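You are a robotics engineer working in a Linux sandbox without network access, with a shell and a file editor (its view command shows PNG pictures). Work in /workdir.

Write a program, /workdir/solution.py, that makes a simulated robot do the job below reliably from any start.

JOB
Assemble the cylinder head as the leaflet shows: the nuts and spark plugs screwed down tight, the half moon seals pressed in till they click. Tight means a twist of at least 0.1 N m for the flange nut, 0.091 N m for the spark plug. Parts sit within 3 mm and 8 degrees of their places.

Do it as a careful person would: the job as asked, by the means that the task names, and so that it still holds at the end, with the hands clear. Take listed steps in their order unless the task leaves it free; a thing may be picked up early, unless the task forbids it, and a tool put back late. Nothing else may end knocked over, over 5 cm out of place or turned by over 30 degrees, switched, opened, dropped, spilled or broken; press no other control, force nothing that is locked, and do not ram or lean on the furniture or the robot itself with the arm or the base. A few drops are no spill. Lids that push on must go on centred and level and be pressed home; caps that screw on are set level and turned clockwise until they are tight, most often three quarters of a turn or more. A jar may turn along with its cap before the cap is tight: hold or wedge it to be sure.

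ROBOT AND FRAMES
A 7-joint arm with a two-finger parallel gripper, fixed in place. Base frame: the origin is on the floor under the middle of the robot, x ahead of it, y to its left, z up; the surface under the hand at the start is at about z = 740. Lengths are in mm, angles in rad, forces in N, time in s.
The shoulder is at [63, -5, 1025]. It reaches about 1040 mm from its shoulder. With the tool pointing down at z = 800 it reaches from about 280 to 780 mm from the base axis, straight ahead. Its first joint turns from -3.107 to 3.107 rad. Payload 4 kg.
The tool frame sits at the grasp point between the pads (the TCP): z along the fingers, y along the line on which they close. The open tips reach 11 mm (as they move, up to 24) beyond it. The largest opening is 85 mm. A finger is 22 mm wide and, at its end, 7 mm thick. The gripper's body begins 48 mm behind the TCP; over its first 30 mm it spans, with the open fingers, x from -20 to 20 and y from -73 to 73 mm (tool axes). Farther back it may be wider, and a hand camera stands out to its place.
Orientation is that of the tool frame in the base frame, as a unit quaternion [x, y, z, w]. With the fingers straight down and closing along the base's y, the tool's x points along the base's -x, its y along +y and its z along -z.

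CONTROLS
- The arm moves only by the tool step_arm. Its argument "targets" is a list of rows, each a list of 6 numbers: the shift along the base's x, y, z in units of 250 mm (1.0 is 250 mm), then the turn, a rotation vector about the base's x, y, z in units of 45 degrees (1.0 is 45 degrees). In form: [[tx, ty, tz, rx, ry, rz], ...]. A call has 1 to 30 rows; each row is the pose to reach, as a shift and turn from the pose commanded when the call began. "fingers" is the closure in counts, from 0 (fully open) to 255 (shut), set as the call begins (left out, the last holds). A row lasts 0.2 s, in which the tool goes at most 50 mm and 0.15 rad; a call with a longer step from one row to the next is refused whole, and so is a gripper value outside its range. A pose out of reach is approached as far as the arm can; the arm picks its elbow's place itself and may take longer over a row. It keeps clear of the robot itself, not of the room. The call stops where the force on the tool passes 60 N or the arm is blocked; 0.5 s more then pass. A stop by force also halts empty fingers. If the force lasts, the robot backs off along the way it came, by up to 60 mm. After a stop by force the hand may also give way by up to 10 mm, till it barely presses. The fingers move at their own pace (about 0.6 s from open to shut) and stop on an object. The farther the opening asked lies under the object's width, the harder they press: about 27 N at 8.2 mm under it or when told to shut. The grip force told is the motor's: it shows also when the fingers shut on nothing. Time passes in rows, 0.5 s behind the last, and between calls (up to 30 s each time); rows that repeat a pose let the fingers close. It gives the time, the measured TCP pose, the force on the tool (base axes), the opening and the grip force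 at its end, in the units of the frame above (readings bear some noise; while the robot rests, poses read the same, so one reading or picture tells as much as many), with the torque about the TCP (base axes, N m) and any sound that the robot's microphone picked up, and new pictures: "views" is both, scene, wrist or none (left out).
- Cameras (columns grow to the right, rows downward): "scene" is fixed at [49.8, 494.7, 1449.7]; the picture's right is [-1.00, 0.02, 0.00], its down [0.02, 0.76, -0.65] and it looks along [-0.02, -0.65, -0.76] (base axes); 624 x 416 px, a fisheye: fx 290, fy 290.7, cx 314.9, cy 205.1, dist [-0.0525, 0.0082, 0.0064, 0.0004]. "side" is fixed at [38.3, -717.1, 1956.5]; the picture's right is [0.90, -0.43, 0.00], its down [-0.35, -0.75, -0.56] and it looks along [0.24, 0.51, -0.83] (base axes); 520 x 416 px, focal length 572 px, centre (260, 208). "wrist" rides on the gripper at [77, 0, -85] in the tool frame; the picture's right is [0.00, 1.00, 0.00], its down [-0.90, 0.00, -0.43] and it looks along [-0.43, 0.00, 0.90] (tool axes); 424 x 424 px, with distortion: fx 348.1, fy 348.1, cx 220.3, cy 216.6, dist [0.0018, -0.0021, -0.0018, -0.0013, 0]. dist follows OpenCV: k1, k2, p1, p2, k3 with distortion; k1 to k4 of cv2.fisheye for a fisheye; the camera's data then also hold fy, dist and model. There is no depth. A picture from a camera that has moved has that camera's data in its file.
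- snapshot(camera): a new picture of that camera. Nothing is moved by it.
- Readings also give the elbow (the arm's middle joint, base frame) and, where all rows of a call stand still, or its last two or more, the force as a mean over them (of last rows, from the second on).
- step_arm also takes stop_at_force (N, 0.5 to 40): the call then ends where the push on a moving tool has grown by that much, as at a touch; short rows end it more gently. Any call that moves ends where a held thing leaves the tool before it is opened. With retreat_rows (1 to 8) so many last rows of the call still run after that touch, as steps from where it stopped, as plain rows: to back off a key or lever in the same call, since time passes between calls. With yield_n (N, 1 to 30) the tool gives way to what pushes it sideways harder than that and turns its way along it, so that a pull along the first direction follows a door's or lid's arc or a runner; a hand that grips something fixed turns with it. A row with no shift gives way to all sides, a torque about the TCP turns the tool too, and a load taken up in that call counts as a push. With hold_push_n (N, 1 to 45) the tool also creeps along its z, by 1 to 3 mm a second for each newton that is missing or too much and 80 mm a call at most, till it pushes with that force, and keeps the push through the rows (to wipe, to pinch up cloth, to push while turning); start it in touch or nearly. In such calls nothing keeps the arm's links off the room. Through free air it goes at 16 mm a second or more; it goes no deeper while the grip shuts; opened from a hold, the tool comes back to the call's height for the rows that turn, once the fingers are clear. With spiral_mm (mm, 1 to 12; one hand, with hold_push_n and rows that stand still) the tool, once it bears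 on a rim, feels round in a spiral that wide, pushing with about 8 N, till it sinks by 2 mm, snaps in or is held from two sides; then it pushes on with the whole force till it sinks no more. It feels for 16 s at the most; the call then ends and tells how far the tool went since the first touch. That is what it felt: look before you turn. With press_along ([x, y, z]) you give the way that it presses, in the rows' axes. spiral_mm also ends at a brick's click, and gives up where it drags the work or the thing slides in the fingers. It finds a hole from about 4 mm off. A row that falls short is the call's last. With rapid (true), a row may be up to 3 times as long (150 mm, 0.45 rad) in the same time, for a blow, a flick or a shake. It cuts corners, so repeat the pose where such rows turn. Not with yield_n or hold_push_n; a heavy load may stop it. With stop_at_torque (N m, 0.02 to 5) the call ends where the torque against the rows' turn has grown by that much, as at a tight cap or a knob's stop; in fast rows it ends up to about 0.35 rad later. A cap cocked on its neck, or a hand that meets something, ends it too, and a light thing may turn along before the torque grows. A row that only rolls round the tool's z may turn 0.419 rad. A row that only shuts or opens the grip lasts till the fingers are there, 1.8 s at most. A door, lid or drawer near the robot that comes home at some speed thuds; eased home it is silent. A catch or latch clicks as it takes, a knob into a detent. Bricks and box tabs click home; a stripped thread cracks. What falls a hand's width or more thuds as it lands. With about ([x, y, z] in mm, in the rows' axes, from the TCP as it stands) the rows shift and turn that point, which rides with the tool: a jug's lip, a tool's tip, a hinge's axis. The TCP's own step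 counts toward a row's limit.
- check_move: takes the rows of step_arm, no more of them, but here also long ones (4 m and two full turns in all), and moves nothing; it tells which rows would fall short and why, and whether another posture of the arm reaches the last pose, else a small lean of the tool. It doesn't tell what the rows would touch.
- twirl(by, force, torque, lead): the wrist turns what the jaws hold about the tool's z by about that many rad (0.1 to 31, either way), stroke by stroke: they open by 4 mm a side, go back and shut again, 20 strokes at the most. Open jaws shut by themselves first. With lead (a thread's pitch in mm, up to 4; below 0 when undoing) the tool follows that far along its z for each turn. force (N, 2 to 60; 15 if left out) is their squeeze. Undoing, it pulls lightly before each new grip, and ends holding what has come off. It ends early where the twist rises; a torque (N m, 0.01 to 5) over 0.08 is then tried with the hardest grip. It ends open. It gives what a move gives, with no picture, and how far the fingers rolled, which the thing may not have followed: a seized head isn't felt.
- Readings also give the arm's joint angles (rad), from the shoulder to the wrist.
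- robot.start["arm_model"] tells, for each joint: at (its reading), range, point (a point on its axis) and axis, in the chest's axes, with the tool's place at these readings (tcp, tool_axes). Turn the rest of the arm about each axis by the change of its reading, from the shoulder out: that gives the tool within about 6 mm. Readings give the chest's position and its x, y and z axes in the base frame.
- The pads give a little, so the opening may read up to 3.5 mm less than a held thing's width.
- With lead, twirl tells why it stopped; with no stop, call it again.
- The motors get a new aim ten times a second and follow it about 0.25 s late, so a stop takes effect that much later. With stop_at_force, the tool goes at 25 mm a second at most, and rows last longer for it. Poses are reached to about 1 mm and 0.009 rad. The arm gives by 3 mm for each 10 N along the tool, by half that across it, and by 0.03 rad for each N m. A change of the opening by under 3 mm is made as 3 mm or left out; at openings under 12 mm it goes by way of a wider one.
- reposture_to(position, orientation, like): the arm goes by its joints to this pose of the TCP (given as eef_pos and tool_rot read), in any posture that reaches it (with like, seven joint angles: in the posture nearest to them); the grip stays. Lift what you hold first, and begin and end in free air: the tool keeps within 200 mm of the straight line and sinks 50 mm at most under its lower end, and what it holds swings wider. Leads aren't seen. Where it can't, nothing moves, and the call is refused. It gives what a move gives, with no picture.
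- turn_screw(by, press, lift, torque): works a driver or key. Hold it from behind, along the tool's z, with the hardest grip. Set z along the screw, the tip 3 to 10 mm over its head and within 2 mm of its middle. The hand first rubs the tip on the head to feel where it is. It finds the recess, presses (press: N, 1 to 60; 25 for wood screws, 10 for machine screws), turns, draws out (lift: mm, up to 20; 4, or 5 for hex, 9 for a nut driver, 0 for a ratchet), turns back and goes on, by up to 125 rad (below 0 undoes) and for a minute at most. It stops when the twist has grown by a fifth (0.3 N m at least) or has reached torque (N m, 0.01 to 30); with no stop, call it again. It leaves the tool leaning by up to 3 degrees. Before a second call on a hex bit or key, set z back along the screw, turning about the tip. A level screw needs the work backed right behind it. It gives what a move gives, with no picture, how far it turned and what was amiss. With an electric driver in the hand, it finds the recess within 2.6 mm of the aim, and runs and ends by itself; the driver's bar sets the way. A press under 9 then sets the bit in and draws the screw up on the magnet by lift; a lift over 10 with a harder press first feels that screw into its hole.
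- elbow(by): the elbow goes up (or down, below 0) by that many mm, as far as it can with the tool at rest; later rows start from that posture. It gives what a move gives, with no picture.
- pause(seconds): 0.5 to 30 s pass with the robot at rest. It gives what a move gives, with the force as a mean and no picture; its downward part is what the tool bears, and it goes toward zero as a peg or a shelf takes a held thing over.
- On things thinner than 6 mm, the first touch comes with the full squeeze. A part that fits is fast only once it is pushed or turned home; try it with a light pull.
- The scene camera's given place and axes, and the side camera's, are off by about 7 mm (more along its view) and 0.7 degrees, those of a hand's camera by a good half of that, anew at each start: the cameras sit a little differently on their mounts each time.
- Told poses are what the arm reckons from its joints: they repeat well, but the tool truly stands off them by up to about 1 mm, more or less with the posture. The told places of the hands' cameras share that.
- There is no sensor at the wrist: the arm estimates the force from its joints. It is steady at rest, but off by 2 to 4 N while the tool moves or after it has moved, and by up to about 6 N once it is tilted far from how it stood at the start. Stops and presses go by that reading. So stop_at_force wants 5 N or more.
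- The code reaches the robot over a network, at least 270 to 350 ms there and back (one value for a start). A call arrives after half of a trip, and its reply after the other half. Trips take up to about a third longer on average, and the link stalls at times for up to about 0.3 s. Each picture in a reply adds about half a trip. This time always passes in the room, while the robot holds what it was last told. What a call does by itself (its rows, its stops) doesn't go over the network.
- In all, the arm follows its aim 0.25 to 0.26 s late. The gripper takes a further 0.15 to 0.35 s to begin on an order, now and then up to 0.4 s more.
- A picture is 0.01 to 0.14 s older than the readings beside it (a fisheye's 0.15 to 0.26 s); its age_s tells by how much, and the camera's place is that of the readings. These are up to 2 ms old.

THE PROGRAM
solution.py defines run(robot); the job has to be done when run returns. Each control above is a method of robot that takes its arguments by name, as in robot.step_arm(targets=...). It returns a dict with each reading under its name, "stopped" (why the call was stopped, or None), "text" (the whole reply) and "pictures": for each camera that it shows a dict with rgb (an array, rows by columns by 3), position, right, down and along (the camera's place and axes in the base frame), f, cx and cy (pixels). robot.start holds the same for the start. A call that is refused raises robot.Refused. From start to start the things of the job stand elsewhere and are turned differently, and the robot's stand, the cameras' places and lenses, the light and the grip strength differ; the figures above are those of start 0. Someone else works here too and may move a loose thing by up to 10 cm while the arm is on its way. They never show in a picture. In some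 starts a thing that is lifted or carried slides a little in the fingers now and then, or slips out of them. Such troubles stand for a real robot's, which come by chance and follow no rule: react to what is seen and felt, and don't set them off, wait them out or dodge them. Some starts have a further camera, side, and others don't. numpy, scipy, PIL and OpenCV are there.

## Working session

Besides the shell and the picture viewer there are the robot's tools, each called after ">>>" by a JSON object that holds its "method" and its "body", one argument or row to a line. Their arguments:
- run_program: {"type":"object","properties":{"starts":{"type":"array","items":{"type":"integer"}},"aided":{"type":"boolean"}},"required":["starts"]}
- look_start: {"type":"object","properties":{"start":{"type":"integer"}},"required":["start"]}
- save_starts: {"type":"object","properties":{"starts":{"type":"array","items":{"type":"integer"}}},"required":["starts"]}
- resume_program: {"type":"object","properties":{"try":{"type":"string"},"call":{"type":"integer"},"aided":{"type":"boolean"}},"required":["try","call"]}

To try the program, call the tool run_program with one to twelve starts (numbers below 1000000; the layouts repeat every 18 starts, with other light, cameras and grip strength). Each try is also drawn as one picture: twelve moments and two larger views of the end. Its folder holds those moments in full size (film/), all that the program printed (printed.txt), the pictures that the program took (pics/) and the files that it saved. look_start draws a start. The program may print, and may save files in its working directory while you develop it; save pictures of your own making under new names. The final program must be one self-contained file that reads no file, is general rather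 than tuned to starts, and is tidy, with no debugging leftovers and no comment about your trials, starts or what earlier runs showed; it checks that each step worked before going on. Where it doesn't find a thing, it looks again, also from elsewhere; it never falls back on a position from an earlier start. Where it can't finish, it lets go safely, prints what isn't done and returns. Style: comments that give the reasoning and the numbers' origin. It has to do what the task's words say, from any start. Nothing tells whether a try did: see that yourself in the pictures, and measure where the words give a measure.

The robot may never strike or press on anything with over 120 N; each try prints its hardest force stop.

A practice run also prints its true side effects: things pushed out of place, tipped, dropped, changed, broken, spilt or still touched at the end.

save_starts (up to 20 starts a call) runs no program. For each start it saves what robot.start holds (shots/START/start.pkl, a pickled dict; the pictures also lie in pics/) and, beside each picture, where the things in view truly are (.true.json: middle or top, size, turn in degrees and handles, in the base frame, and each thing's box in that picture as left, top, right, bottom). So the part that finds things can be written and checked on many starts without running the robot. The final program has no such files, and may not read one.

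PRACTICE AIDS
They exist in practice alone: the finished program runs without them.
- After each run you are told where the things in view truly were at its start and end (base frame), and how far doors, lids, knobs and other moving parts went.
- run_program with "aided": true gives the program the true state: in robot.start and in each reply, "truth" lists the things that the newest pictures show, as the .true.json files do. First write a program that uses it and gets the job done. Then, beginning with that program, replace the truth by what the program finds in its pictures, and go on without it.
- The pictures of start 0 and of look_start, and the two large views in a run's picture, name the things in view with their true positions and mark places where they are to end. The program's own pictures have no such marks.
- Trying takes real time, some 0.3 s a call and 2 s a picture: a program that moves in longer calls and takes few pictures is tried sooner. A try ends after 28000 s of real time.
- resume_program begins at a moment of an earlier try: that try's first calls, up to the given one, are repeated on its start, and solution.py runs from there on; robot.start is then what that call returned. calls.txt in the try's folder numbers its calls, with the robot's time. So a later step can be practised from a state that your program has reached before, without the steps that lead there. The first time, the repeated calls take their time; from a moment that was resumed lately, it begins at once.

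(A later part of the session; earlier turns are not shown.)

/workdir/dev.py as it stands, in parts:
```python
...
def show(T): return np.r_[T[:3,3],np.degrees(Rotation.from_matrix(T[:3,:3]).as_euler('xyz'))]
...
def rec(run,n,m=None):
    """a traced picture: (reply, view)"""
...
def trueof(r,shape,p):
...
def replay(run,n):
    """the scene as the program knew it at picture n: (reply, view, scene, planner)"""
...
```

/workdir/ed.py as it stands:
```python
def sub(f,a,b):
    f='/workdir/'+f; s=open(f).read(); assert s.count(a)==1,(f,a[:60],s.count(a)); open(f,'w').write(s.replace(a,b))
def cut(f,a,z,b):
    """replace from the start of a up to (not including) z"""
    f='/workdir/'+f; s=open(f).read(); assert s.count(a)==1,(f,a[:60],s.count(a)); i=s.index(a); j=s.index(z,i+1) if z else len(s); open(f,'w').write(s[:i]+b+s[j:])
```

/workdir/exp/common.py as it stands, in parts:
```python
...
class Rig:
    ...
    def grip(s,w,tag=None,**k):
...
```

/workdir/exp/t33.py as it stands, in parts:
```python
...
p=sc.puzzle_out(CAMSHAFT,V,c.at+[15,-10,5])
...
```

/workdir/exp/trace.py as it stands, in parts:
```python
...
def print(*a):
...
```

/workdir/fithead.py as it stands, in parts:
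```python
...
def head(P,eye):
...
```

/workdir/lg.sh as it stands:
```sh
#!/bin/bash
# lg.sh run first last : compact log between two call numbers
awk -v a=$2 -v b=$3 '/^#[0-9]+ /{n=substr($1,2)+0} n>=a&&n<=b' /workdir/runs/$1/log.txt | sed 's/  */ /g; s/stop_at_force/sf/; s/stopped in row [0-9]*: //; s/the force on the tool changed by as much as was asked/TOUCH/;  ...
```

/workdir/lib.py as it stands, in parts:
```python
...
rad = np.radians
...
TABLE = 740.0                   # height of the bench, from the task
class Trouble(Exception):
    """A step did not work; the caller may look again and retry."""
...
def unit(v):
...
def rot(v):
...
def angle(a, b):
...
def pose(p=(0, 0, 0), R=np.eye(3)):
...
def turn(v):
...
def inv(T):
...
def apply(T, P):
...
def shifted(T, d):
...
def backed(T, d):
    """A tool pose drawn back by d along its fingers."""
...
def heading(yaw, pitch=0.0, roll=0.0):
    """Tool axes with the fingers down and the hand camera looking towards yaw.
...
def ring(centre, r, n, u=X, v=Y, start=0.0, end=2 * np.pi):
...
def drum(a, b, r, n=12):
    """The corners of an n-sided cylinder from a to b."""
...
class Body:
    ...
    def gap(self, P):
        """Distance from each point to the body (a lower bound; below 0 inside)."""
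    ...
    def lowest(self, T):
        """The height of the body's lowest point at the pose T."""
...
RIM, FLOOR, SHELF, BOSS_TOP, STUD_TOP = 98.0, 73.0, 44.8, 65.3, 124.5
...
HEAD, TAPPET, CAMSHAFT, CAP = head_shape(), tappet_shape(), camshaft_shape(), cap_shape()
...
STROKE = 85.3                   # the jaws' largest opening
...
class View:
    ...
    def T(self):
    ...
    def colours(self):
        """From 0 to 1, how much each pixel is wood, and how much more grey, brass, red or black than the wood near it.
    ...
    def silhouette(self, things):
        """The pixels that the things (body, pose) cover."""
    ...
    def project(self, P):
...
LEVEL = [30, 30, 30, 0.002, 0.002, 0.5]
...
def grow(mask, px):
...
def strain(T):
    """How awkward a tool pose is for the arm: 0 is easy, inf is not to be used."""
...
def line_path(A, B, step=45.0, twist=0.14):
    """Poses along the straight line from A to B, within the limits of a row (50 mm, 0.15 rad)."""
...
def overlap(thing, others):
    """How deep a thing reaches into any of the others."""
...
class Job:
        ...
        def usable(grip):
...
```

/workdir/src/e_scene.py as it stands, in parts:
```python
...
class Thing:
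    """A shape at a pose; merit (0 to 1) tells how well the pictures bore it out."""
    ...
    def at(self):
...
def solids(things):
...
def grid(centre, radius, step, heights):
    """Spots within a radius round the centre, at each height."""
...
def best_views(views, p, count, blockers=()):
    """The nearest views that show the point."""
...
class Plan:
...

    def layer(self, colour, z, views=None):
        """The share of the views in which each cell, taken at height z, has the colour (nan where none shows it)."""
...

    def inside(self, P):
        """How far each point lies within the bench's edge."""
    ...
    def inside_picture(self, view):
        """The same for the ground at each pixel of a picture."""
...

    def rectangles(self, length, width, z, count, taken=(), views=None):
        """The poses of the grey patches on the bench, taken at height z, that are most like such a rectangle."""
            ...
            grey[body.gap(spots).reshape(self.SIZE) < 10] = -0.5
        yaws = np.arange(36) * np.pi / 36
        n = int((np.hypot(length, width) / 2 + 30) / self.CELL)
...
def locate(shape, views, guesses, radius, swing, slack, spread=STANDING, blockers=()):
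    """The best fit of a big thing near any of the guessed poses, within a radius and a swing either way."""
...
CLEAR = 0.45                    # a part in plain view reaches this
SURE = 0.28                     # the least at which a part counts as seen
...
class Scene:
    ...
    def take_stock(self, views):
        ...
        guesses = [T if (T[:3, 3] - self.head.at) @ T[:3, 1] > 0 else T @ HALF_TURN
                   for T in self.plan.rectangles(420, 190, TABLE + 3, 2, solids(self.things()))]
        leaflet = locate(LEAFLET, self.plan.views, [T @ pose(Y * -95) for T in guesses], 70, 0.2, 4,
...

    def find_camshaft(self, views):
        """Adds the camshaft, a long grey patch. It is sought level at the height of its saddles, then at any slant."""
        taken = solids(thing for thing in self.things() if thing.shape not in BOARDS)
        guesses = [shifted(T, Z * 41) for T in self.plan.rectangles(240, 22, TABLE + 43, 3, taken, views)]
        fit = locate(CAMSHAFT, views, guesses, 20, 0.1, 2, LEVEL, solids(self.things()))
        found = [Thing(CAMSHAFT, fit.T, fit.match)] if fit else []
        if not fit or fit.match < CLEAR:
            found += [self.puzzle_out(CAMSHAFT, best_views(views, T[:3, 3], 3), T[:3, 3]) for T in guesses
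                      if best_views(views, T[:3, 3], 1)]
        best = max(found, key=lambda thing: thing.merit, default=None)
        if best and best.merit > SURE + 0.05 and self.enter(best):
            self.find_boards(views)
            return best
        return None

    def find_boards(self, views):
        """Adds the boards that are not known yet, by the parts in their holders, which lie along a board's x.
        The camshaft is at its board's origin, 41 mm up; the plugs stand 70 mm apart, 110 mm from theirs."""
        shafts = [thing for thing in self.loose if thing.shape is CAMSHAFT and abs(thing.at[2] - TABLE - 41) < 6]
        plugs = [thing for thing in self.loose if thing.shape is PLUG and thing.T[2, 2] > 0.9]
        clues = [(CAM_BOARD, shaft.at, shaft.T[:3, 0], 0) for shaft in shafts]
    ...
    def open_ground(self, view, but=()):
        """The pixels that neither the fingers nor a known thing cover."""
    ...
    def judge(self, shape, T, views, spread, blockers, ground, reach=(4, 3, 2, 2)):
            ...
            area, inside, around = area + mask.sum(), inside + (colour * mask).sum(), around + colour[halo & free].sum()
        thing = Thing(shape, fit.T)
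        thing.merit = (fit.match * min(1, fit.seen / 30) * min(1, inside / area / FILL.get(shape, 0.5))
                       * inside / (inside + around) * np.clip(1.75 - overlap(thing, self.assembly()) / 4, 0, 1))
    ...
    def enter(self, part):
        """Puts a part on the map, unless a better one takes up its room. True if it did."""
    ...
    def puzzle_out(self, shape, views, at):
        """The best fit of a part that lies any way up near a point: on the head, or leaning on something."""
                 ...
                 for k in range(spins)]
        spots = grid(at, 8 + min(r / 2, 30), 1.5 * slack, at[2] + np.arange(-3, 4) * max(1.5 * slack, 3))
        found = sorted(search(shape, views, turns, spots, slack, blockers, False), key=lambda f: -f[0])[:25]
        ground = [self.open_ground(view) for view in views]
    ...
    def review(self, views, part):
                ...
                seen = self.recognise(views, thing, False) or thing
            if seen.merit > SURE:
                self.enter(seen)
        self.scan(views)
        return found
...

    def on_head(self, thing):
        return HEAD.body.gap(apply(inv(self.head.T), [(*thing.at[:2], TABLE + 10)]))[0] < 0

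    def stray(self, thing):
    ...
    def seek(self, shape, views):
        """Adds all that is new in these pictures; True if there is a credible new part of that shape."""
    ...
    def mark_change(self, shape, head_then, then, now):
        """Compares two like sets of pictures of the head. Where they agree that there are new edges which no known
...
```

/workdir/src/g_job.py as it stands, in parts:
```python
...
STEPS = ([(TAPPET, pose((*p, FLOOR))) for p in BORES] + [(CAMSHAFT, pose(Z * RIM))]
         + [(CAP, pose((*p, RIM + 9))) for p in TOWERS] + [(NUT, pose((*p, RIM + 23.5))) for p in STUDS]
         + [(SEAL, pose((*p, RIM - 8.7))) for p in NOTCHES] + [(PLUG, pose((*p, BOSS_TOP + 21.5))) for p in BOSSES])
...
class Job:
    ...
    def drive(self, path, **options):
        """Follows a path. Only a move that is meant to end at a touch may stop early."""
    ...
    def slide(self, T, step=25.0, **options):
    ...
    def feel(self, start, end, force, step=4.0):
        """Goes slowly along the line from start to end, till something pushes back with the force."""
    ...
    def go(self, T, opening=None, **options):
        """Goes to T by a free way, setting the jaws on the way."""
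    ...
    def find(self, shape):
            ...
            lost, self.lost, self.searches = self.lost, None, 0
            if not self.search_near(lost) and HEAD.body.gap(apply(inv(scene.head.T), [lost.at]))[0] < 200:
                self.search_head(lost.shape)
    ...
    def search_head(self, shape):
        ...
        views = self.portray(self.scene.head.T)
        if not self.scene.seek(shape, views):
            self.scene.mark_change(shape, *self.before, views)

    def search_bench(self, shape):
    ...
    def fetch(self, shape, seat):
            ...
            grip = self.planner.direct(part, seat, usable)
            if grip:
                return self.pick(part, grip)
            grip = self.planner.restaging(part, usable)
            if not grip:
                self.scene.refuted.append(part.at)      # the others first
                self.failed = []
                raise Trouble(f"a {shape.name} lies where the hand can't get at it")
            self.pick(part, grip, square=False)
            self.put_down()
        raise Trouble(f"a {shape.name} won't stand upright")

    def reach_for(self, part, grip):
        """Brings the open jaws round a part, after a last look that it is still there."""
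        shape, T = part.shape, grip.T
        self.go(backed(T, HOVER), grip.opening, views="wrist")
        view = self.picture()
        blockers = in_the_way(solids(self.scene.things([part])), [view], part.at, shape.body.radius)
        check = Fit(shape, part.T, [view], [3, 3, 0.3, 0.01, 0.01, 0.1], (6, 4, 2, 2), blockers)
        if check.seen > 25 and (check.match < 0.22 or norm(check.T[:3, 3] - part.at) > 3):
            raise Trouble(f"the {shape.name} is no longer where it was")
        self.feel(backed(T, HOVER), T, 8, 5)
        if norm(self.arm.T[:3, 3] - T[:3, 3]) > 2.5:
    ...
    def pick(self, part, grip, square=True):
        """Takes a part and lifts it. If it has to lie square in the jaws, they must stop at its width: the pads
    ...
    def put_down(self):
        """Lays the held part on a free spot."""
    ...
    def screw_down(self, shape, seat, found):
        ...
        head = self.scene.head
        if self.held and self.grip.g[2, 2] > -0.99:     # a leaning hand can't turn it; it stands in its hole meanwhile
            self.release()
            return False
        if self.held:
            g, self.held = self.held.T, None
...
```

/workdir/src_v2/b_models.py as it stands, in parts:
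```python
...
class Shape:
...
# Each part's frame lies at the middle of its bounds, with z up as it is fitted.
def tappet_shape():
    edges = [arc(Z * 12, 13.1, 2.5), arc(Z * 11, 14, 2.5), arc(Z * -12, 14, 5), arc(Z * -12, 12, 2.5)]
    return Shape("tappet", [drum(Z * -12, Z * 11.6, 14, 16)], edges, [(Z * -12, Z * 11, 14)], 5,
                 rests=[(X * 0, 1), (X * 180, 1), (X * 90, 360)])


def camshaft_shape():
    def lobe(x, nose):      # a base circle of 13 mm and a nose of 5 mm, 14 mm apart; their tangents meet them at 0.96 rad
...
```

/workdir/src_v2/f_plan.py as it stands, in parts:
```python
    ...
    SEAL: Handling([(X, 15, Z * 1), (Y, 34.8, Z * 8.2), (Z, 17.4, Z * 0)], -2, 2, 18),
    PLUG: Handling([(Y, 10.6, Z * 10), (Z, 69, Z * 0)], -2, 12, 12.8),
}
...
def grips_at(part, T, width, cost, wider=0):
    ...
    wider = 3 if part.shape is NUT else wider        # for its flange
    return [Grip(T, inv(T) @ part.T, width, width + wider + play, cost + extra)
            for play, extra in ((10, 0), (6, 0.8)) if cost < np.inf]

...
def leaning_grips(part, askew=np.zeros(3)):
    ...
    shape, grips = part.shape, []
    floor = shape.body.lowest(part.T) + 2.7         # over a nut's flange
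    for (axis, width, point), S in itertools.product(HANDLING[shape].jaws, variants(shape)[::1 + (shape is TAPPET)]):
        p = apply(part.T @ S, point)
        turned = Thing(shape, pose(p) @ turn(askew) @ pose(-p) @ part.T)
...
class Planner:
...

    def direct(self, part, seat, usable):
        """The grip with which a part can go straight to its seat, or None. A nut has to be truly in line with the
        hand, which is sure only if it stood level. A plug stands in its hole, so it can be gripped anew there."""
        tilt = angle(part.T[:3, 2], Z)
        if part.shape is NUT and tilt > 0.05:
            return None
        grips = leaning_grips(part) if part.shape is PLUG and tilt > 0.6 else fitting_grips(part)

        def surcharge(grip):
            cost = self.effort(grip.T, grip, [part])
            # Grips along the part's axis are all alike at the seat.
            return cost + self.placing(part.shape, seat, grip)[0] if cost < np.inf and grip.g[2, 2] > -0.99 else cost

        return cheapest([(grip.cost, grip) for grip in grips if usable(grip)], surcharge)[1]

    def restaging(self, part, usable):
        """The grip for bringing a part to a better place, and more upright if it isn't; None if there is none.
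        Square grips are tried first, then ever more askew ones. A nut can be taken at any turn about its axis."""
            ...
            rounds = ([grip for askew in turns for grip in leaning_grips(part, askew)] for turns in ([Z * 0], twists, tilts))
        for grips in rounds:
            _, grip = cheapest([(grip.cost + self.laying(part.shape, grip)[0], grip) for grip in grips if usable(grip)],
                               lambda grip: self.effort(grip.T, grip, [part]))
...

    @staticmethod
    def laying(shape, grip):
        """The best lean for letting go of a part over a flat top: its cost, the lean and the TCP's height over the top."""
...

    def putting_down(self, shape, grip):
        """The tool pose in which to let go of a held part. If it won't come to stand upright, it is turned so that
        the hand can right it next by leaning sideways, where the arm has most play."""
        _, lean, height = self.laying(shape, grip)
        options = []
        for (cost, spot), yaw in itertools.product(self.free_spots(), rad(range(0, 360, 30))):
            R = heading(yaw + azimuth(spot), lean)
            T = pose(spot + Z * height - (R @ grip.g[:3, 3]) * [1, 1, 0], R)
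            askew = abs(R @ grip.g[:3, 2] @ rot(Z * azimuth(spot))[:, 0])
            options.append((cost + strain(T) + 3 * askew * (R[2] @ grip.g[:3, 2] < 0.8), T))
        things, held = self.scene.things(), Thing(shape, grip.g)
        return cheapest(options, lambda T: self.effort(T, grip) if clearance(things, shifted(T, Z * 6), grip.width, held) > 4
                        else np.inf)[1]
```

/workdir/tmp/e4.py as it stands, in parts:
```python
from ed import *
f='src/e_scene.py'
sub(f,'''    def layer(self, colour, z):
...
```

View /workdir/tmp/a.png

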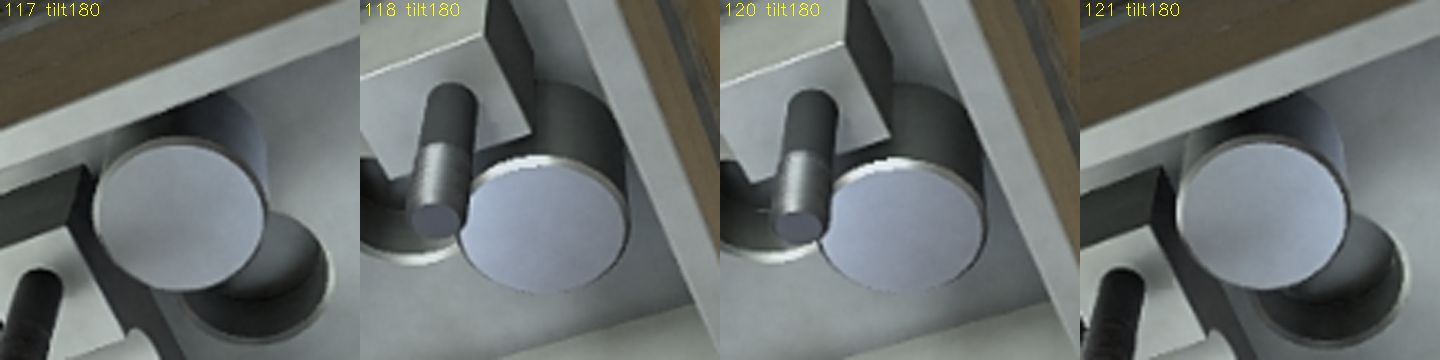

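```bash
cd /workdir && cp -r src src_bak_0100 && cat > tmp/ed1.py <<'EOF'
from ed import *
# 1. symmetric tappet
cut('src/b_models.py','def tappet_shape():','def camshaft_shape','''def tappet_shape():
    rims = [(Z * s * z, r) for s in SIDES for z, r in ((12, 13.1), (11, 14))]       # both ends are chamfered alike
    return Shape("tappet", [drum(Z * -11.7, Z * 11.7, 14, 16)], [arc(*rim, 2.5) for rim in rims],
                 [(Z * -11, Z * 11, 14)], 5, rests=[(X * 0, 1), (X * 90, 180)])


''')
sub('src/e_scene.py','''        thing = Thing(shape, fit.T)
        thing.merit = (fit''','''        thing = Thing(shape, fit.T @ turn(X * np.pi) if shape is TAPPET and fit.T[2, 2] < 0 else fit.T)
        thing.merit = (fit''')
sub('src/f_plan.py','''    return [Grip(T, inv(T) @ part.T, width, width + wider + play, cost + extra)
''','''    g = inv(T) @ part.T
    if part.shape is TAPPET and g[2, 2] > 0:        # either end will do for its top
        g = g @ turn(X * np.pi)
    return [Grip(T, g, width, width + wider + play, cost + extra)
''')
# 2. lying plug
sub('src/f_plan.py','Handling([(Y, 10.6, Z * 10), (Z, 69, Z * 0)], -2, 12, 12.8)','Handling([(Y, 10.6, Z * 10), (Y, 17.5, Z * -10), (Z, 69, Z * 0)], -2, 12, 12.8)')
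sub('src/f_plan.py','''    floor = shape.body.lowest(part.T) + 2.7         # over a nut's flange
    for (axis, width, point), S in itertools.product(HANDLING[shape].jaws, variants(shape)[::1 + (shape is TAPPET)]):
''','''    floor = shape.body.lowest(part.T) + (2.7 if shape is NUT else 2)        # a nut's flange is 2 mm thick
    # A plug that is held level by its ceramic swings down and slips out; its weight is in the hex.
    jaws = HANDLING[shape].jaws[shape is PLUG and abs(part.T[2, 2]) < 0.8:]
    for (axis, width, point), S in itertools.product(jaws, variants(shape)[::1 + (shape is TAPPET)]):
''')
cut('src/f_plan.py','    def direct(self','    def restaging','''    def direct(self, part, usable):
        """The grip with which a part can go straight to its seat, or None. A nut has to be truly in line with the
        hand, which is sure only if it stood level."""
        if part.shape is NUT and angle(part.T[:3, 2], Z) > 0.05:
            return None
        return cheapest([(grip.cost, grip) for grip in fitting_grips(part) if usable(grip)],
                        lambda grip: self.effort(grip.T, grip, [part]))[1]

''')
EOF
./py tmp/ed1.py; grep -n "direct(" src/*.py; grep -n "camshaft" runs/017_start1*/log.txt | grep -i "direct" | head; grep -h "direct (" runs/017_*/log.txt | awk '{$1=$1};1' | cut -c1-120 | sort | uniq -c | sort -rn | head -50 | cut -c1-130 | grep -v "180\. *0\.\|-180" | head -20
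```

```text
src/f_plan.py:189:    def direct(self, part, usable):
src/g_job.py:210:            grip = self.planner.direct(part, seat, usable)
src/g_job.py:396:            grip = self.planner.direct(part, seat, lambda grip: True)
     13 direct (0.0s cpu): None
      7 direct (0.0s cpu): (array([ 0. , 0. , 22.5, 180. , 0. , -0. ]), 26)
      4 direct (0.0s cpu): (array([ 0. , 0. , 22.5, 180. , 0. , 30. ]), 20.6)
      4 direct (0.0s cpu): (array([ 0. , 0. , 22.5, 180. , 0. , -60. ]), 26)
      3 direct (0.0s cpu): (array([ 0. , 0. , 22.5, 180. , 0. , 90. ]), 25)
      3 direct (0.0s cpu): (array([ 0. , -0. , 26.9, 180. , 0. , 90. ]), 38)
      3 direct (0.0s cpu): (array([ -0., 0., 11., 180., 0., -0.]), 78)
      2 direct (0.0s cpu): (array([ 0., 0., 11., 180., 0., 180.]), 78)
      2 direct (0.0s cpu): (array([ 0., 0., 11., 180., 0., -0.]), 78)
      2 direct (0.0s cpu): (array([ 0. , 0. , 26.9, 180. , 0. , 90. ]), 38)
      2 direct (0.0s cpu): (array([ 0. , 0. , 22.5, 180. , 0. , 60. ]), 20.6)
      2 direct (0.0s cpu): (array([ 0. , -0. , 26.9, 180. , 0. , 105. ]), 38)
      2 direct (0.0s cpu): (array([ 0. , -0. , 22.5, 180. , 0. , -60. ]), 26)
      2 direct (0.0s cpu): (array([ -0. , 0. , 22.5, 180. , 0. , -0. ]), 26)
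      1 direct (0.2s cpu): (array([ -0. , -0. , 26.9, 180. , 0. , 45. ]), 38)
      1 direct (0.2s cpu): (array([ -0. , -0. , 26.9, 180. , 0. , 30. ]), 38)
      1 direct (0.1s cpu): (array([ 0. , 0. , 22.5, 180. , 0. , 30. ]), 20.6)
      1 direct (0.1s cpu): (array([ 0. , -0. , 22.5, 180. , 0. , -0. ]), 20.6)
      1 direct (0.0s cpu): (array([ 0., -0., 11., 180., 0., -0.]), 78)
      1 direct (0.0s cpu): (array([ 0. , 0. , 26.9, 180. , 0. , 75. ]), 38)
```

```bash
cd /workdir && cat > tmp/ed2.py <<'EOF'
from ed import *
cut('src/f_plan.py','    def direct(self','    def restaging','''    def direct(self, part, seat, usable):
        """The grip with which a part can go straight to its seat, or None. A nut has to be truly in line with the
        hand, which is sure only if it stood level."""
        if part.shape is NUT and angle(part.T[:3, 2], Z) > 0.05:
            return None

        def surcharge(grip):
            cost = self.effort(grip.T, grip, [part])
            # Grips along the part's axis are all alike at the seat.
            return cost + self.placing(part.shape, seat, grip)[0] if cost < np.inf and grip.g[2, 2] > -0.99 else cost

        return cheapest([(grip.cost, grip) for grip in fitting_grips(part) if usable(grip)], surcharge)[1]

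''')
sub('src/g_job.py','''        if self.held and self.grip.g[2, 2] > -0.99:     # a leaning hand can't turn it; it stands in its hole meanwhile
            self.release()
            return False
''','')
# 3. look ahead when putting down
cut('src/f_plan.py','    def putting_down(self',None,'''    def putting_down(self, shape, grip):
        """The tool pose in which to let go of a held part. If it won't come to stand upright, it is turned so that
        the hand can right it next by leaning sideways, where the arm has most play, and towards free room."""
        _, lean, height = self.laying(shape, grip)
        things, held, options = self.scene.things(), Thing(shape, grip.g), []
        lying = heading(0, lean)[2] @ grip.g[:3, 2] < 0.8
        for (cost, spot), yaw in itertools.product(self.free_spots(), rad(range(0, 360, 30))):
            R = heading(yaw + azimuth(spot), lean)
            T = pose(spot + Z * height - (R @ grip.g[:3, 3]) * [1, 1, 0], R)
            options.append((cost + strain(T) + 3 * lying * abs(R @ grip.g[:3, 2] @ rot(Z * azimuth(spot))[:, 0]), T))

        def surcharge(T):
            if clearance(things, shifted(T, Z * 6), grip.width, held) < 4:
                return np.inf
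            part = T @ grip.g
            top = np.arctan2(part[1, 2], part[0, 2])
            cramped = lying and clearance(things, pose(part[:3, 3] + Z * 40, heading(top, rad(-50))), STROKE) < 5
            return self.effort(T, grip) + 3 * cramped

        return cheapest(options, surcharge)[1]
''')
# 4. masks for the rectangles
cut('src/e_scene.py','    def layer(self','    def inside(self','''    def layer(self, colour, z, views=None, ground=None):
        """The share of the views in which each cell, taken at height z, has the colour (nan where none shows it).
        ground gives the pixels of a view that count; else all do that the fingers leave free."""
        total, count = np.zeros(self.SIZE), np.zeros(self.SIZE)
        for view in views or self.views:
            uv = view.project(np.dstack([self.cells, np.full(self.SIZE, z)])).astype(np.float32)
            free = ground(view) if ground else grow(view.silhouette([(view.fingers, view.tool)]), 8) == 0
            free = cv2.remap(free.astype(np.uint8), uv, None, cv2.INTER_NEAREST)
            total += free * cv2.remap(view.colours[colour], uv, None, cv2.INTER_LINEAR)
            count += free
        return total / np.where(count, count, np.nan)

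''')
cut('src/e_scene.py','    def rectangles(self','        yaws = np.arange(36)','''    def rectangles(self, length, width, z, count, views=None, ground=None):
        """The poses of the grey patches on the bench, taken at height z, that are most like such a rectangle."""
        grey = np.nan_to_num(self.layer("grey", z, views, ground) - 0.5) * (self.inside(self.cells) > 0)
''')
sub('src/e_scene.py','self.plan.rectangles(420, 190, TABLE + 3, 2, solids(self.things()))]','self.plan.rectangles(420, 190, TABLE + 3, 2, ground=self.open_ground)]')
cut('src/e_scene.py','    def find_camshaft(self','    def find_boards','''    def find_camshaft(self, views):
        """Adds the camshaft, a long grey patch. It is sought level at the height of its saddles, then at any slant,
        and on top of the head if that is where it was lost."""
        def ground(view):       # the floor beyond the bench is grey too
            return self.open_ground(view) & (self.plan.inside_picture(view) > 9)

        guesses = [shifted(T, Z * 41) for T in self.plan.rectangles(240, 22, TABLE + 43, 3, views, ground)]
        fit = locate(CAMSHAFT, views, guesses, 20, 0.1, 2, LEVEL, solids(self.things()))
        found = [Thing(CAMSHAFT, fit.T, fit.match * min(1, fit.seen / 180))] if fit else []
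        if not fit or found[0].merit < CLEAR:
            spots = [T[:3, 3] for T in guesses]
            spots += [np.array([*p[:2], TABLE + RIM + 10]) for p in self.losses[-1:] if self.head_gap(p) < 30]
            found += [self.puzzle_out(CAMSHAFT, best_views(views, p, 3), p) for p in spots if best_views(views, p, 1)]
        best = max(found, key=lambda thing: thing.merit, default=None)
        if best and best.merit > CLEAR and self.enter(best):
            self.find_boards(views)
            return best
        return None

''')
sub('src/e_scene.py','fit.match * min(1, fit.seen / 30) * min(1,','fit.match * min(1, fit.seen / max(30, 1.5 * shape.body.radius * (shape is CAMSHAFT))) * min(1,')
sub('src/e_scene.py','''    def on_head(self, thing):
        return HEAD.body.gap(apply(inv(self.head.T), [(*thing.at[:2], TABLE + 10)]))[0] < 0
''','''    def head_gap(self, p):
        """How far a point lies beside the head, seen from above."""
        return HEAD.body.gap(apply(inv(self.head.T), [(*p[:2], TABLE + 10)]))[0]

    def on_head(self, thing):
        return self.head_gap(thing.at) < 0
''')
sub('src/g_job.py','HEAD.body.gap(apply(inv(scene.head.T), [lost.at]))[0] < 200','scene.head_gap(lost.at) < 150')
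sub('src/g_job.py','''        if not self.scene.seek(shape, views):
            self.scene.mark_change(shape, *self.before, views)
''','''        self.scene.seek(shape, views)
        self.scene.mark_change(shape, *self.before, views)
''')
# 5. neighbours stay checked
sub('src/e_scene.py','''            if seen.merit > SURE:
                self.enter(seen)
''','''            if seen.merit > SURE and self.enter(seen):
                seen.checked = thing.checked and seen.shape is thing.shape
''')
# 6. long parts may stand on end
sub('src/e_scene.py','''        spots = grid(at, 8 + min(r / 2, 30), 1.5 * slack, at[2] + np.arange(-3, 4) * max(1.5 * slack, 3))
''','''        step = max(1.5 * slack, 3)      # a long part's middle is far up if it stands on end
        spots = grid(at, 8 + min(r / 2, 30), 1.5 * slack, at[2] + np.arange(-3 * step, np.clip(r - 5, 10, 30), step))
''')
EOF
./py tmp/ed2.py && python build.py && grep -n "camshaft" runs/018_start*/log.txt | grep -i "DROPPED\|slipped" ; ./lg.sh 018_start5 186 200 200; cat exp/t31.py; cat exp/t33.py
```

```text
runs/018_start10/log.txt:210:!! Trying again: DROPPED camshaft  from [593. 160. 918.].
runs/018_start17/log.txt:201:!! Trying again: DROPPED camshaft  from [ 400. -335.  917.].
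runs/018_start2/log.txt:194:!! Trying again: DROPPED camshaft  from [576. 270. 919.].
runs/018_start5/log.txt:404:!! Trying again: DROPPED camshaft over head from [383. -82. 917.].
#186 783s reach_for<pick 9 {'sf': 8} [266.9 52. 52.2] F [-1.4 -1.2 0.2] w 15.7 
#187 785s jaws<pick 1 {'fingers': 255} [267.4 51.7 52.5] F [-0.4 -2.7 0.6] w 5.9 PIC
 in_hand: [-0.1 -0.1 -0.1 -0.1 -0.5 -0.1] m0.72 TRUE d=[0.8 -0.1 0.2] yaw 0.0 tilt 0
#188 786s pick<_install_on 3 [267.3 52.7 82.8] F [-1.8 -1.8 -5.9] w 5.9 
#189 790s _carry_drop<set_in<_install_on 13 [70.8 13.8 190.4] F [-0.2 -0.3 -6.6] w 5.9 
#190 791s _carry_drop<set_in<_install_on 3 {'fingers': 177} [18.2 3.7 189.4] F [-0.8 -1.2 0.2] w 26.0 
!! Trying again: DROPPED camshaft over head from [383. -82. 917.].
#191 793s recover<_install_on 2 [17.7 2.8 220.] F [-0.9 -0.6 -0.6] w 26.0 
#192 795s go<look<search_near 3 [32.7 76.3 225.4] F [-0.9 -1.3 -0.5] w 85.1 PIC
#193 799s go<look<search_near 13 [-97.5 23.5 206.3] F [-1.3 -0.2 -0.7] w 85.1 PIC
 puzzle_out: [220. -12. 781.] camshaft [227.6 -25.8 768.9 179.7 -40.3 179.9] m0.27 TRUE d=[151.4 -95.2 84.1] yaw 73.0 tilt 22
 puzzle_out: [220. -320. 781.] camshaft [258.3 -325.1 756.9 -32.7 -10.7 151.] m0.17 TRUE d=[120.7 204.1 96.1] yaw 73.0 tilt 22
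 puzzle_out: [220. -84. 781.] camshaft [244.6 -116.2 756.5 160.4 -39.7 -177.6] m0.26 TRUE d=[134.4 -4.8 96.5] yaw 73.0 tilt 22
 scan: tappet [308.7 -369.6 764.1 93.5 0.1 75.7] m0.45 TRUE d=[88.3 202.6 62.9] yaw 71.0 tilt 180
 seek: False
#194 812s look_from_above<portray<search_head 4 [-112.8 -21. 256.4] F [-1.5 -0.3 0.] w 85.1 PIC
#195 816s look_from_above<portray<search_head 15 [-65.1 -22.9 264.6] F [-2.1 0. -0.2] w 85.1 PIC
#196 818s look_from_above<portray<search_head 6 [79.4 54.6 246.7] F [-2.1 -1.1 -0.5] w 85.1 PIC
#197 822s look_from_above<portray<search_head 14 [109.9 -36.9 256.6] F [-1.3 -0.9 0.] w 85.1 PIC
 puzzle_out: [548. -172. 781.] camshaft [571.8 -191.9 780.9 48.6 -41.5 -110.9] m0.44 TRUE d=[-192.8 70.9 72.1] yaw 73.0 tilt 22
 puzzle_out: [548. -76. 781.] camshaft [566. -58.4 799.3 -49.6 -35.9 113.4] m0.52 TRUE d=[-187. -62.6 53.7] yaw 73.0 tilt 22
 puzzle_out: [208. 52. 781.] camshaft [199.5 12.1 745.5 -170.9 -27.8 -179.6] m0.19 TRUE d=[179.5 -133.1 107.5] yaw 73.0 tilt 22
 scan: spark plug [354.2 -226.9 774.2 -2.4 -2.5 5.1] m0.28 TRUE d=[-64.2 401.9 7.8] yaw -90.0 tilt 0 bearing cap [266.8 276.6 747.9 -10.7 81. 168.7] m0.43 TRUE d=[227.2 -700.6 10.1] yaw -30.0 tilt 0
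 seek: True
#198 838s go<look<find 6 [17.6 158.4 230.2] F [-0.6 -0.9 1.2] w 85.1 PIC
#199 842s go<look<find 17 [-30. 234.8 230.9] F [-0.6 -0.1 -0.1] w 85.1 PIC
 puzzle_out: [566.04 -58.44 799.25] camshaft [608.5 -58. 772.8 29.9 -44.4 -75.4] m0.36 TRUE d=[-229.5 -63. 80.2] yaw 73.0 tilt 22
 review: was camshaft [566. -58.4 799.3 -49.6 -35.9 113.4] m0.52 TRUE d=[-187. -62.6 53.7] yaw 73.0 tilt 22 
 now None
#200 848s go<look<search_near 3 [-13.9 254.1 226.2] F [-1.5 -1.8 0.] w 85.1 PIC
# replay of the survey
from dev import *
import sys
def survey_of(run):
    ns=numbers(run); R=[]
    for n in ns:
        r=pickle.load(open(f'runs/{run}/v{n:04d}.pkl','rb'))
        if r['things']: break
        R.append(r)
    m=Mount(toolof(R[0]),R[0]['pictures']['wrist'])
    V=[View(r['pictures']['wrist'],toolof(r),r['grip_width'],m) for r in R]
    tr={}
    for r in R:
        for t in r.get('truth',[]): tr[t['name'],tuple(np.round(np.array(t['centre'])/5))]=t
    return V,list(tr.values())
if __name__=='__main__':
  for run in sys.argv[1:]:
    V,tr=survey_of(run); m=V[0].mount; t0=time.time()
    m.learn_wood(V[:6]); head=find_head(Plan(V[:6])); fit=calibrate(head,V[-4:])
    sc=Scene(Plan(V[:-4]),Thing(HEAD,fit.T)); sc.take_stock(V)
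    print(run,len(V),f'match {fit.match:.2f} {time.time()-t0:.0f}s',[(t.shape.name,round(t.merit,2)) for t in sc.furniture])
    used=set()
    for t in tr:
        if t['name'] in NAMES:
            c=np.array(t['centre']); b=min(sc.loose,key=lambda q:norm(q.at-c))
            if norm(b.at-c)>12: print('   MISSED',t['name'],c.round())
            else:
                used.add(id(b))
                if b.shape is not NAMES[t['name']]: print('   WRONG',t['name'],'as',b.shape.name,round(b.merit,2))
    for q in sc.loose:
        if id(q) not in used: print('   FALSE',q.shape.name,q.at.round(),f'm{q.merit:.2f} credit {sc.credit(q,q.shape):.2f}')
    print('   least credit',sorted(round(sc.credit(q,q.shape),2) for q in sc.loose if id(q) in used)[:3])
from dev import *
run='017_start8'
ns=[79,80]
r,v,sc,pl=replay(run,ns[-1]); V=[rec(run,n,v.mount)[1] for n in ns]
c=sc.find_camshaft(V); sc.loose.remove(c)
bl=in_the_way(solids(sc.things()),V,c.at,123); g=[sc.open_ground(w) for w in V]
print('true judge',sc.judge(CAMSHAFT,c.T,V,TUMBLED,bl,g,(8,5,3,2,2)).merit)
p=sc.puzzle_out(CAMSHAFT,V,c.at+[15,-10,5])
for slack in (5,3,2):
  print(slack,[round(s,2) for s,_ in search(CAMSHAFT,V,[c.T[:3,:3],p.T[:3,:3],c.T[:3,:3]@rot(X*1.5),c.T[:3,:3]@rot(Z*.05),c.T[:3,:3]@rot(Z*1)],grid(c.at,38,1.5*slack,c.at[2]+np.arange(-3,4)*7),slack,bl,False)])
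from PIL import Image
Image.fromarray(np.hstack([draw(w,[(CAMSHAFT,c.T),(CAMSHAFT,p.T)],2) for w in V])).save('tmp/a.png')
```

```bash
cd /workdir && ./lg.sh 018_start2 103 107 150 | grep -v "^ *$"; ./lg.sh 018_start10 100 125 150 | grep -n "DROP\|search_near" ; ./lg.sh 018_start17 100 125 150 | grep -n "DROP\|search_near"; cat > exp/t41.py <<'EOF'
from dev import *
import sys
for run,ns in [('018_start5',[192,193]),('018_start5',[194,195,196,197]),('018_start2',[105,106]),('017_start8',[79,80])]:
    r,v,sc,pl=replay(run,ns[-1]); V=[rec(run,n,v.mount)[1] for n in ns]
    sc.loose=[t for t in sc.loose if t.shape is not CAMSHAFT]
    po=sc.puzzle_out
    def p2(*a):
        t=po(*a); print('    po',a[2].round(),show(t.T),round(t.merit,2)); return t
    sc.puzzle_out=p2
    t0=time.time(); c=sc.find_camshaft(V); tr=trueof(r,CAMSHAFT,sc.head.at)
    print(run,ns,c and (show(c.T),round(c.merit,2)),tr and (tr['centre'],tr['yaw'],tr['tilt']),f'{time.time()-t0:.0f}s')
EOF
./py exp/t41.py
```

```text
#103 344s _carry_drop<set_in<_install_on 3 {'fingers': 177} [91.8 72.7 191.2] F [-1.1 0.1 0.] w 25.9 heard: thud
!! Trying again: DROPPED camshaft from [576. 270. 919.].
#104 345s recover<_install_on 2 [91.6 72.4 220.7] F [-1.3 -0.1 -1.3] w 25.9 
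#105 347s go<look<search_near 6 [87.1 139.9 217.1] F [-1.4 -0.6 0.3] w 85.1 PIC
#106 351s go<look<search_near 13 [-17. 61.5 199.4] F [-0.3 -0.2 -0.8] w 85.1 PIC
 puzzle_out: [392. 188. 781.] camshaft [373.3 215.5 759.5 125.7 -47. -151.1] m0.31 TRUE d=[232.7 30.5 9.5] yaw 60.0 tilt 9
 puzzle_out: [584. -4. 781.] camshaft [557.5 -33.8 805.3 -33.8 -34.1 101.7] m0.42 TRUE d=[48.5 279.8 -36.3] yaw 60.0 tilt 9
 scan: tappet [586.6 212.6 754.7 88. 0.3 -135.] m0.32 TRUE d=[-80.6 37.4 58.3] yaw -10.0 tilt 0
 seek: True
#107 370s go<look<find 15 [401.4 63.5 227.6] F [-2.4 0.3 -0.6] w 85.1 PIC
16:!! Trying again: DROPPED camshaft from [593. 160. 918.].
18:#111 413s go<look<search_near 5 [168. 91.3 223.6] F [0.4 -0.1 0.1] w 85.2 PIC
19:#112 417s go<look<search_near 13 [33.8 76.3 205.3] F [-0.1 0.8 -0.4] w 85.2 PIC
14:!! Trying again: DROPPED camshaft from [400. -335. 917.].
16:#109 360s go<look<search_near 3 [213.3 25.2 222.5] F [-0.1 -0.4 0.9] w 84.8 PIC
17:#110 363s go<look<search_near 13 [225.6 -114.9 204.5] F [1. 1.8 0.5] w 84.8 PIC
    po [ 292. -276.  781.] [ 326.85 -286.69  759.56   34.18  -24.85  -97.97] 0.12
    po [ 364. -276.  781.] [ 366.68 -267.03  785.2   -50.64  -42.91  100.71] 0.14
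    po [ 304. -360.  781.] [ 306.2  -387.07  758.74  -22.37  -25.     76.97] 0.23
    po [383. -82. 848.] [ 379.27 -121.75  853.86   15.19    1.54 -107.68] 0.51
018_start5 [192, 193] (array([ 379.27, -121.75,  853.86,   15.19,    1.54, -107.68]), np.float64(0.51)) ([379.0, -121.0, 853.0], 73.0, 22) 10s
    po [296.  -8. 781.] [335.17  -9.53 798.3    1.1  -52.13  17.25] 0.0
    po [436. -28. 781.] [ 405.54  -27.51  761.48   56.69  -37.77 -107.23] 0.0
    po [284. -92. 781.] [ 316.72 -116.54  760.46  -11.4   -31.69   40.05] 0.0
    po [383. -82. 848.] [ 378.94 -121.77  853.46   21.76    1.02 -107.15] 0.7
018_start5 [194, 195, 196, 197] (array([ 378.94, -121.77,  853.46,   21.76,    1.02, -107.15]), np.float64(0.7)) ([379.0, -121.0, 853.0], 73.0, 22) 22s
    po [600. 260. 781.] [605.71 246.01 768.15   2.53  -8.51  60.36] 0.69
    po [644. 316. 781.] [635.97 286.28 774.89   7.63 -10.15  60.21] 0.17
    po [688. 376. 781.] [666.09 344.32 780.46 -16.23  -4.41  55.56] 0.17
    po [576. 270. 848.] [ 554.09  277.74  848.26  175.98  -45.57 -179.12] 0.16
018_start2 [105, 106] (array([605.71, 246.01, 768.15,   2.53,  -8.51,  60.36]), np.float64(0.69)) ([606.0, 246.0, 769.0], 60.0, 9) 19s
017_start8 [79, 80] (array([590.34, 187.88, 780.32,   0.01,  -0.04,  44.83]), np.float64(0.52)) ([590.0, 188.0, 781.0], 45.0, 21) 2s
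```

```bash
cd /workdir && (./py exp/t31.py 017_start8 017_start10 017_start11 017_start12 017_start15 017_start17 018_start2 018_start5 > tmp/s1.txt 2>&1 &  ./py exp/t31.py 014_start1 014_start16 014_start4 014_start6 014_start7 013_start3 011_start0 011_start9 011_start13 011_start14 > tmp/s2.txt 2>&1; wait); cat tmp/s1.txt tmp/s2.txt | cut -c1-170
```

```text
017_start8 15 match 0.66 45s [('leaflet', np.float64(0.74)), ("camshaft's board", np.float64(0.58)), ("plugs' board", np.float64(0.77))]
   FALSE tappet [-96. 767. 762.] m0.35 credit -0.23
   least credit [np.float64(0.41), np.float64(0.51), np.float64(0.51)]
017_start10 15 match 0.70 106s [('leaflet', np.float64(0.71)), ("camshaft's board", np.float64(0.65)), ("plugs' board", np.float64(0.76))]
   FALSE half moon seal [ -3. 654. 753.] m0.41 credit -0.09
   FALSE bearing cap [ 767. -327.  757.] m0.45 credit 0.26
   FALSE half moon seal [178. 847. 756.] m0.44 credit -0.25
   FALSE flange nut [193. 832. 748.] m0.44 credit -0.14
   least credit [np.float64(0.49), np.float64(0.52), np.float64(0.56)]
017_start11 15 match 0.62 33s [('leaflet', np.float64(0.84)), ("camshaft's board", np.float64(0.58)), ("plugs' board", np.float64(0.75))]
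   FALSE tappet [-95. 767. 761.] m0.32 credit -0.25
   FALSE spark plug [ 73. 960. 748.] m0.45 credit -inf
   least credit [np.float64(0.45), np.float64(0.48), np.float64(0.49)]
017_start12 15 match 0.73 24s [('leaflet', np.float64(0.85)), ("camshaft's board", np.float64(0.67)), ("plugs' board", np.float64(0.88))]
   FALSE half moon seal [-169.  776.  753.] m0.36 credit -0.25
   FALSE flange nut [ 20. 942. 747.] m0.54 credit -0.03
   least credit [np.float64(0.48), np.float64(0.57), np.float64(0.59)]
017_start15 15 match 0.77 28s [('leaflet', np.float64(0.88)), ("camshaft's board", np.float64(0.76)), ("plugs' board", np.float64(0.89))]
   FALSE tappet [-66. 730. 761.] m0.34 credit -0.25
   FALSE half moon seal [113. 916. 749.] m0.54 credit -0.07
   FALSE flange nut [121. 898. 756.] m0.38 credit -0.14
   least credit [np.float64(0.62), np.float64(0.65), np.float64(0.67)]
017_start17 15 match 0.76 26s [('leaflet', np.float64(0.88)), ("camshaft's board", np.float64(0.78)), ("plugs' board", np.float64(0.9))]
   MISSED cam bearing cap [ 450. -636.  749.]
   FALSE half moon seal [318. 461. 755.] m0.32 credit -0.27
   FALSE bearing cap [ 451. -632.  766.] m0.63 credit 0.63
   least credit [np.float64(0.56), np.float64(0.63), np.float64(0.63)]
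018_start2 15 match 0.76 35s [('leaflet', np.float64(0.92)), ("camshaft's board", np.float64(0.77)), ("plugs' board", np.float64(0.91))]
   FALSE half moon seal [-28. 771. 742.] m0.40 credit -0.20
   least credit [np.float64(0.62), np.float64(0.65), np.float64(0.66)]
018_start5 15 match 0.76 50s [('leaflet', np.float64(0.88)), ("camshaft's board", np.float64(0.77)), ("plugs' board", np.float64(0.83))]
   FALSE half moon seal [577. 571. 756.] m0.59 credit -0.04
   FALSE flange nut [580. 549. 749.] m0.53 credit 0.01
   FALSE spark plug [575. 648. 747.] m0.29 credit -0.73
   least credit [np.float64(0.51), np.float64(0.56), np.float64(0.63)]
014_start1 15 match 0.67 37s [('leaflet', np.float64(0.63)), ("camshaft's board", np.float64(0.63)), ("plugs' board", np.float64(0.82))]
   FALSE bearing cap [475. 471. 755.] m0.29 credit -0.34
   FALSE bearing cap [777. 559. 761.] m0.61 credit -0.45
   FALSE half moon seal [727. 475. 747.] m0.49 credit -0.15
   FALSE flange nut [722. 452. 756.] m0.47 credit -0.06
   least credit [np.float64(0.49), np.float64(0.54), np.float64(0.54)]
014_start16 15 match 0.72 33s [('leaflet', np.float64(0.83)), ("camshaft's board", np.float64(0.67)), ("plugs' board", np.float64(0.85))]
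   FALSE half moon seal [-38. 689. 754.] m0.43 credit -0.17
   least credit [np.float64(0.53), np.float64(0.56), np.float64(0.58)]
014_start4 15 match 0.65 30s [('leaflet', np.float64(0.83)), ("camshaft's board", np.float64(0.62)), ("plugs' board", np.float64(0.79))]
   FALSE half moon seal [804. 134. 755.] m0.37 credit -0.17
   least credit [np.float64(0.5), np.float64(0.51), np.float64(0.52)]
014_start6 15 match 0.65 26s [('leaflet', np.float64(0.83)), ("camshaft's board", np.float64(0.55)), ("plugs' board", np.float64(0.79))]
   FALSE tappet [-66. 729. 762.] m0.36 credit -0.22
   least credit [np.float64(0.51), np.float64(0.52), np.float64(0.53)]
014_start7 15 match 0.77 46s [('leaflet', np.float64(0.89)), ("camshaft's board", np.float64(0.77)), ("plugs' board", np.float64(0.87))]
   FALSE half moon seal [627. 520. 762.] m0.57 credit -0.04
   FALSE flange nut [630. 499. 757.] m0.51 credit 0.00
   least credit [np.float64(0.59), np.float64(0.6), np.float64(0.65)]
013_start3 15 match 0.67 32s [('leaflet', np.float64(0.81)), ("camshaft's board", np.float64(0.6)), ("plugs' board", np.float64(0.77))]
   FALSE bearing cap [378. 670. 747.] m0.29 credit -0.41
   FALSE half moon seal [628. 675. 748.] m0.51 credit -0.25
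   FALSE flange nut [626. 648. 757.] m0.46 credit -0.16
   least credit [np.float64(0.48), np.float64(0.5), np.float64(0.51)]
011_start0 15 match 0.77 38s [('leaflet', np.float64(0.83)), ("camshaft's board", np.float64(0.8)), ("plugs' board", np.float64(0.89))]
   FALSE bearing cap [372. 636. 756.] m0.35 credit 0.00
   FALSE spark plug [626. 677. 747.] m0.47 credit -0.19
   FALSE tappet [ 448. -670.  753.] m0.32 credit -0.36
   FALSE bearing cap [629. 131. 748.] m0.47 credit 0.47
   least credit [np.float64(0.64), np.float64(0.66), np.float64(0.67)]
011_start9 15 match 0.60 33s [('leaflet', np.float64(0.79)), ("camshaft's board", np.float64(0.61)), ("plugs' board", np.float64(0.77))]
   FALSE half moon seal [364. 665. 743.] m0.36 credit -0.15
   FALSE half moon seal [627. 676. 749.] m0.46 credit -0.11
   FALSE flange nut [624. 650. 749.] m0.34 credit -0.10
   least credit [np.float64(0.33), np.float64(0.43), np.float64(0.45)]
011_start13 15 match 0.74 53s [('leaflet', np.float64(0.84)), ("camshaft's board", np.float64(0.67)), ("plugs' board", np.float64(0.84))]
   FALSE bearing cap [377. 617. 755.] m0.31 credit -0.30
   FALSE half moon seal [625. 625. 748.] m0.56 credit -0.20
   FALSE flange nut [623. 602. 749.] m0.53 credit -0.11
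   least credit [np.float64(0.57), np.float64(0.6), np.float64(0.61)]
011_start14 15 match 0.72 28s [('leaflet', np.float64(0.86)), ("camshaft's board", np.float64(0.66)), ("plugs' board", np.float64(0.84))]
   least credit [np.float64(0.52), np.float64(0.54), np.float64(0.56)]
```

```bash
cd /workdir && cat > tmp/ed3.py <<'EOF'
from ed import *
sub('src/f_plan.py','''    def restaging(self, part, usable):
''','''    def restaging(self, part, usable, tries=3):
''')
sub('src/f_plan.py','''        for grips in rounds:
''','''        for grips in itertools.islice(rounds, tries):
''')
sub('src/f_plan.py','''    @staticmethod
    def laying(''','''    def dragging(self, part):
        """For a part that is too hemmed in for the jaws: the tool pose that has the shut finger tips on its top,
        and the shortest shift that takes it to where it can be gripped. None if there is no such."""
        others = self.scene.things([part])
        top = np.array([*part.at[:2], apply(part.T, part.shape.body.points)[:, 2].max()])
        for shift in np.vstack([ring(Z * 0, r, 12) for r in (12, 24)]):
            halfway, moved = (Thing(part.shape, shifted(part.T, k * shift + Z)) for k in (0.5, 1))
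            if max(overlap(halfway, others), overlap(moved, others)) < 1:
                poses = [tool_at(top + 3 * unit(shift), y, -Z, 0) for y in ring(Z * 0, 1, 12)]
                _, T = cheapest([(strain(T), T) for T in poses], lambda T: 0 if min(
                    clearance(others, P, 0) for P in (T, shifted(T, shift), backed(T, 20))) > SNUG else np.inf)
                if T is not None and self.restaging(moved, lambda grip: True, 1, [part]):
                    return T, shift
        return None

    @staticmethod
    def laying(''')
sub('src/f_plan.py','def restaging(self, part, usable, tries=3):','def restaging(self, part, usable, tries=3, but=()):')
sub('src/f_plan.py','''                               lambda grip: self.effort(grip.T, grip, [part]))
            if grip:''','''                               lambda grip: self.effort(grip.T, grip, [part, *but]))
            if grip:''')
sub('src/g_job.py','''            if not grip:
                self.scene.refuted.append(part.at)      # the others first
                self.failed = []
                raise Trouble(f"a {shape.name} lies where the hand can't get at it")
            self.pick(part, grip, square=False)
            self.put_down()
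        raise Trouble(f"a {shape.name} won't stand upright")
''','''            if grip:
                self.pick(part, grip, square=False)
                self.put_down()
            else:
                self.failed = []
                self.drag(part)
        raise Trouble(f"a {shape.name} won't stand upright")

    def drag(self, part):
        """Slides a hemmed-in part into the open; the finger tips hold better on it than it does on the metal."""
        way = self.planner.dragging(part)
        if not way:
            self.scene.refuted.append(part.at)      # the others first
            raise Trouble(f"a {part.shape.name} lies where the hand can't get at it")
        T, shift = way
        self.go(backed(T, HOVER), 0)
        self.feel(backed(T, HOVER), backed(T, -5), 6)
        self.drive(line_path(self.arm.T, shifted(self.arm.T, shift), 3), hold_push_n=8)
        self.slide(backed(self.arm.T, HOVER), 15)
        part.T = shifted(part.T, shift)
''')
EOF
./py tmp/ed3.py && python build.py && cat > exp/t42.py <<'EOF'
from dev import *
r,v,sc,pl=replay('018_start5',121)
H=sc.head.T
part=[t for t in sc.loose if t.shape is TAPPET and sc.on_head(t)][0]
t0=time.time(); w=pl.dragging(part); print(w and (show(inv(H)@w[0]),w[1]@H[:3,:3]),time.time()-t0)
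# nuts on the cam-box floor, with camshaft and caps in
sc.loose=[]; sc.fitted=STEPS[:7]
for x,y in [(120,37),(95,37),(60,37),(50,25),(25,37),(25,20),(135,35),(95,25),(10,37)]:
    part=Thing(NUT,H@pose((x,y,FLOOR+5.5),rot(Z*.3))); sc.loose=[part]
    t0=time.time(); g=pl.direct(part,STEPS[7][1],lambda g:True); g2=g or pl.restaging(part,lambda g:True); w=None if g2 else pl.dragging(part)
    print((x,y),'direct' if g else 'restage' if g2 else w and ('drag',w[1]@H[:3,:3]),f'{time.time()-t0:.0f}s')
# lying plugs
sc.loose=[]
for yaw in range(0,360,60):
    part=Thing(PLUG,pose((450,150,TABLE+8),rot(Z*rad(yaw))@rot(X*rad(92)))); sc.loose=[part]
    t0=time.time(); g=pl.restaging(part,lambda g:True); c,lean,h=pl.laying(PLUG,g); T=pl.putting_down(PLUG,g)
    print(yaw,show(g.g),g.width,'lean',np.degrees(lean).round(),show(T@g.g),f'{time.time()-t0:.0f}s')
EOF
./py exp/t42.py
```

```text
(array([ 101.54,   25.21,  123.16, -179.98,    0.01,   67.26]), array([  1.52, -11.9 ,  -0.  ])) 5.577390670776367
(120, 37) None 22s
(95, 37) None 14s
(60, 37) None 13s
(50, 25) None 13s
(25, 37) None 17s
(25, 20) None 16s
(135, 35) None 18s
(95, 25) None 14s
(10, 37) None 14sTraceback (most recent call last):
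  File "/workdir/exp/t42.py", line 16, in <module>
    t0=time.time(); g=pl.restaging(part,lambda g:True); c,lean,h=pl.laying(PLUG,g); T=pl.putting_down(PLUG,g)
                      ~~~~~~~~~~~~^^^^^^^^^^^^^^^^^^^^
  File "/workdir/lib.py", line 1403, in restaging
    for grips in itertools.islice(rounds, tries):
                 ~~~~~~~~~~~~~~~~^^^^^^^^^^^^^^^
  File "/workdir/lib.py", line 1402, in <genexpr>
    rounds = ([grip for askew in turns for grip in leaning_grips(part, askew)] for turns in ([Z * 0], twists, tilts))
                                                   ~~~~~~~~~~~~~^^^^^^^^^^^^^
  File "/workdir/lib.py", line 1255, in leaning_grips
    jaws = HANDLING[shape].jaws[shape is PLUG and abs(part.T[2, 2]) < 0.8:]
           ~~~~~~~~~~~~~~~~~~~~^^^^^^^^^^^^^^^^^^^^^^^^^^^^^^^^^^^^^^^^^^^^
TypeError: slice indices must be integers or None or have an __index__ method
```

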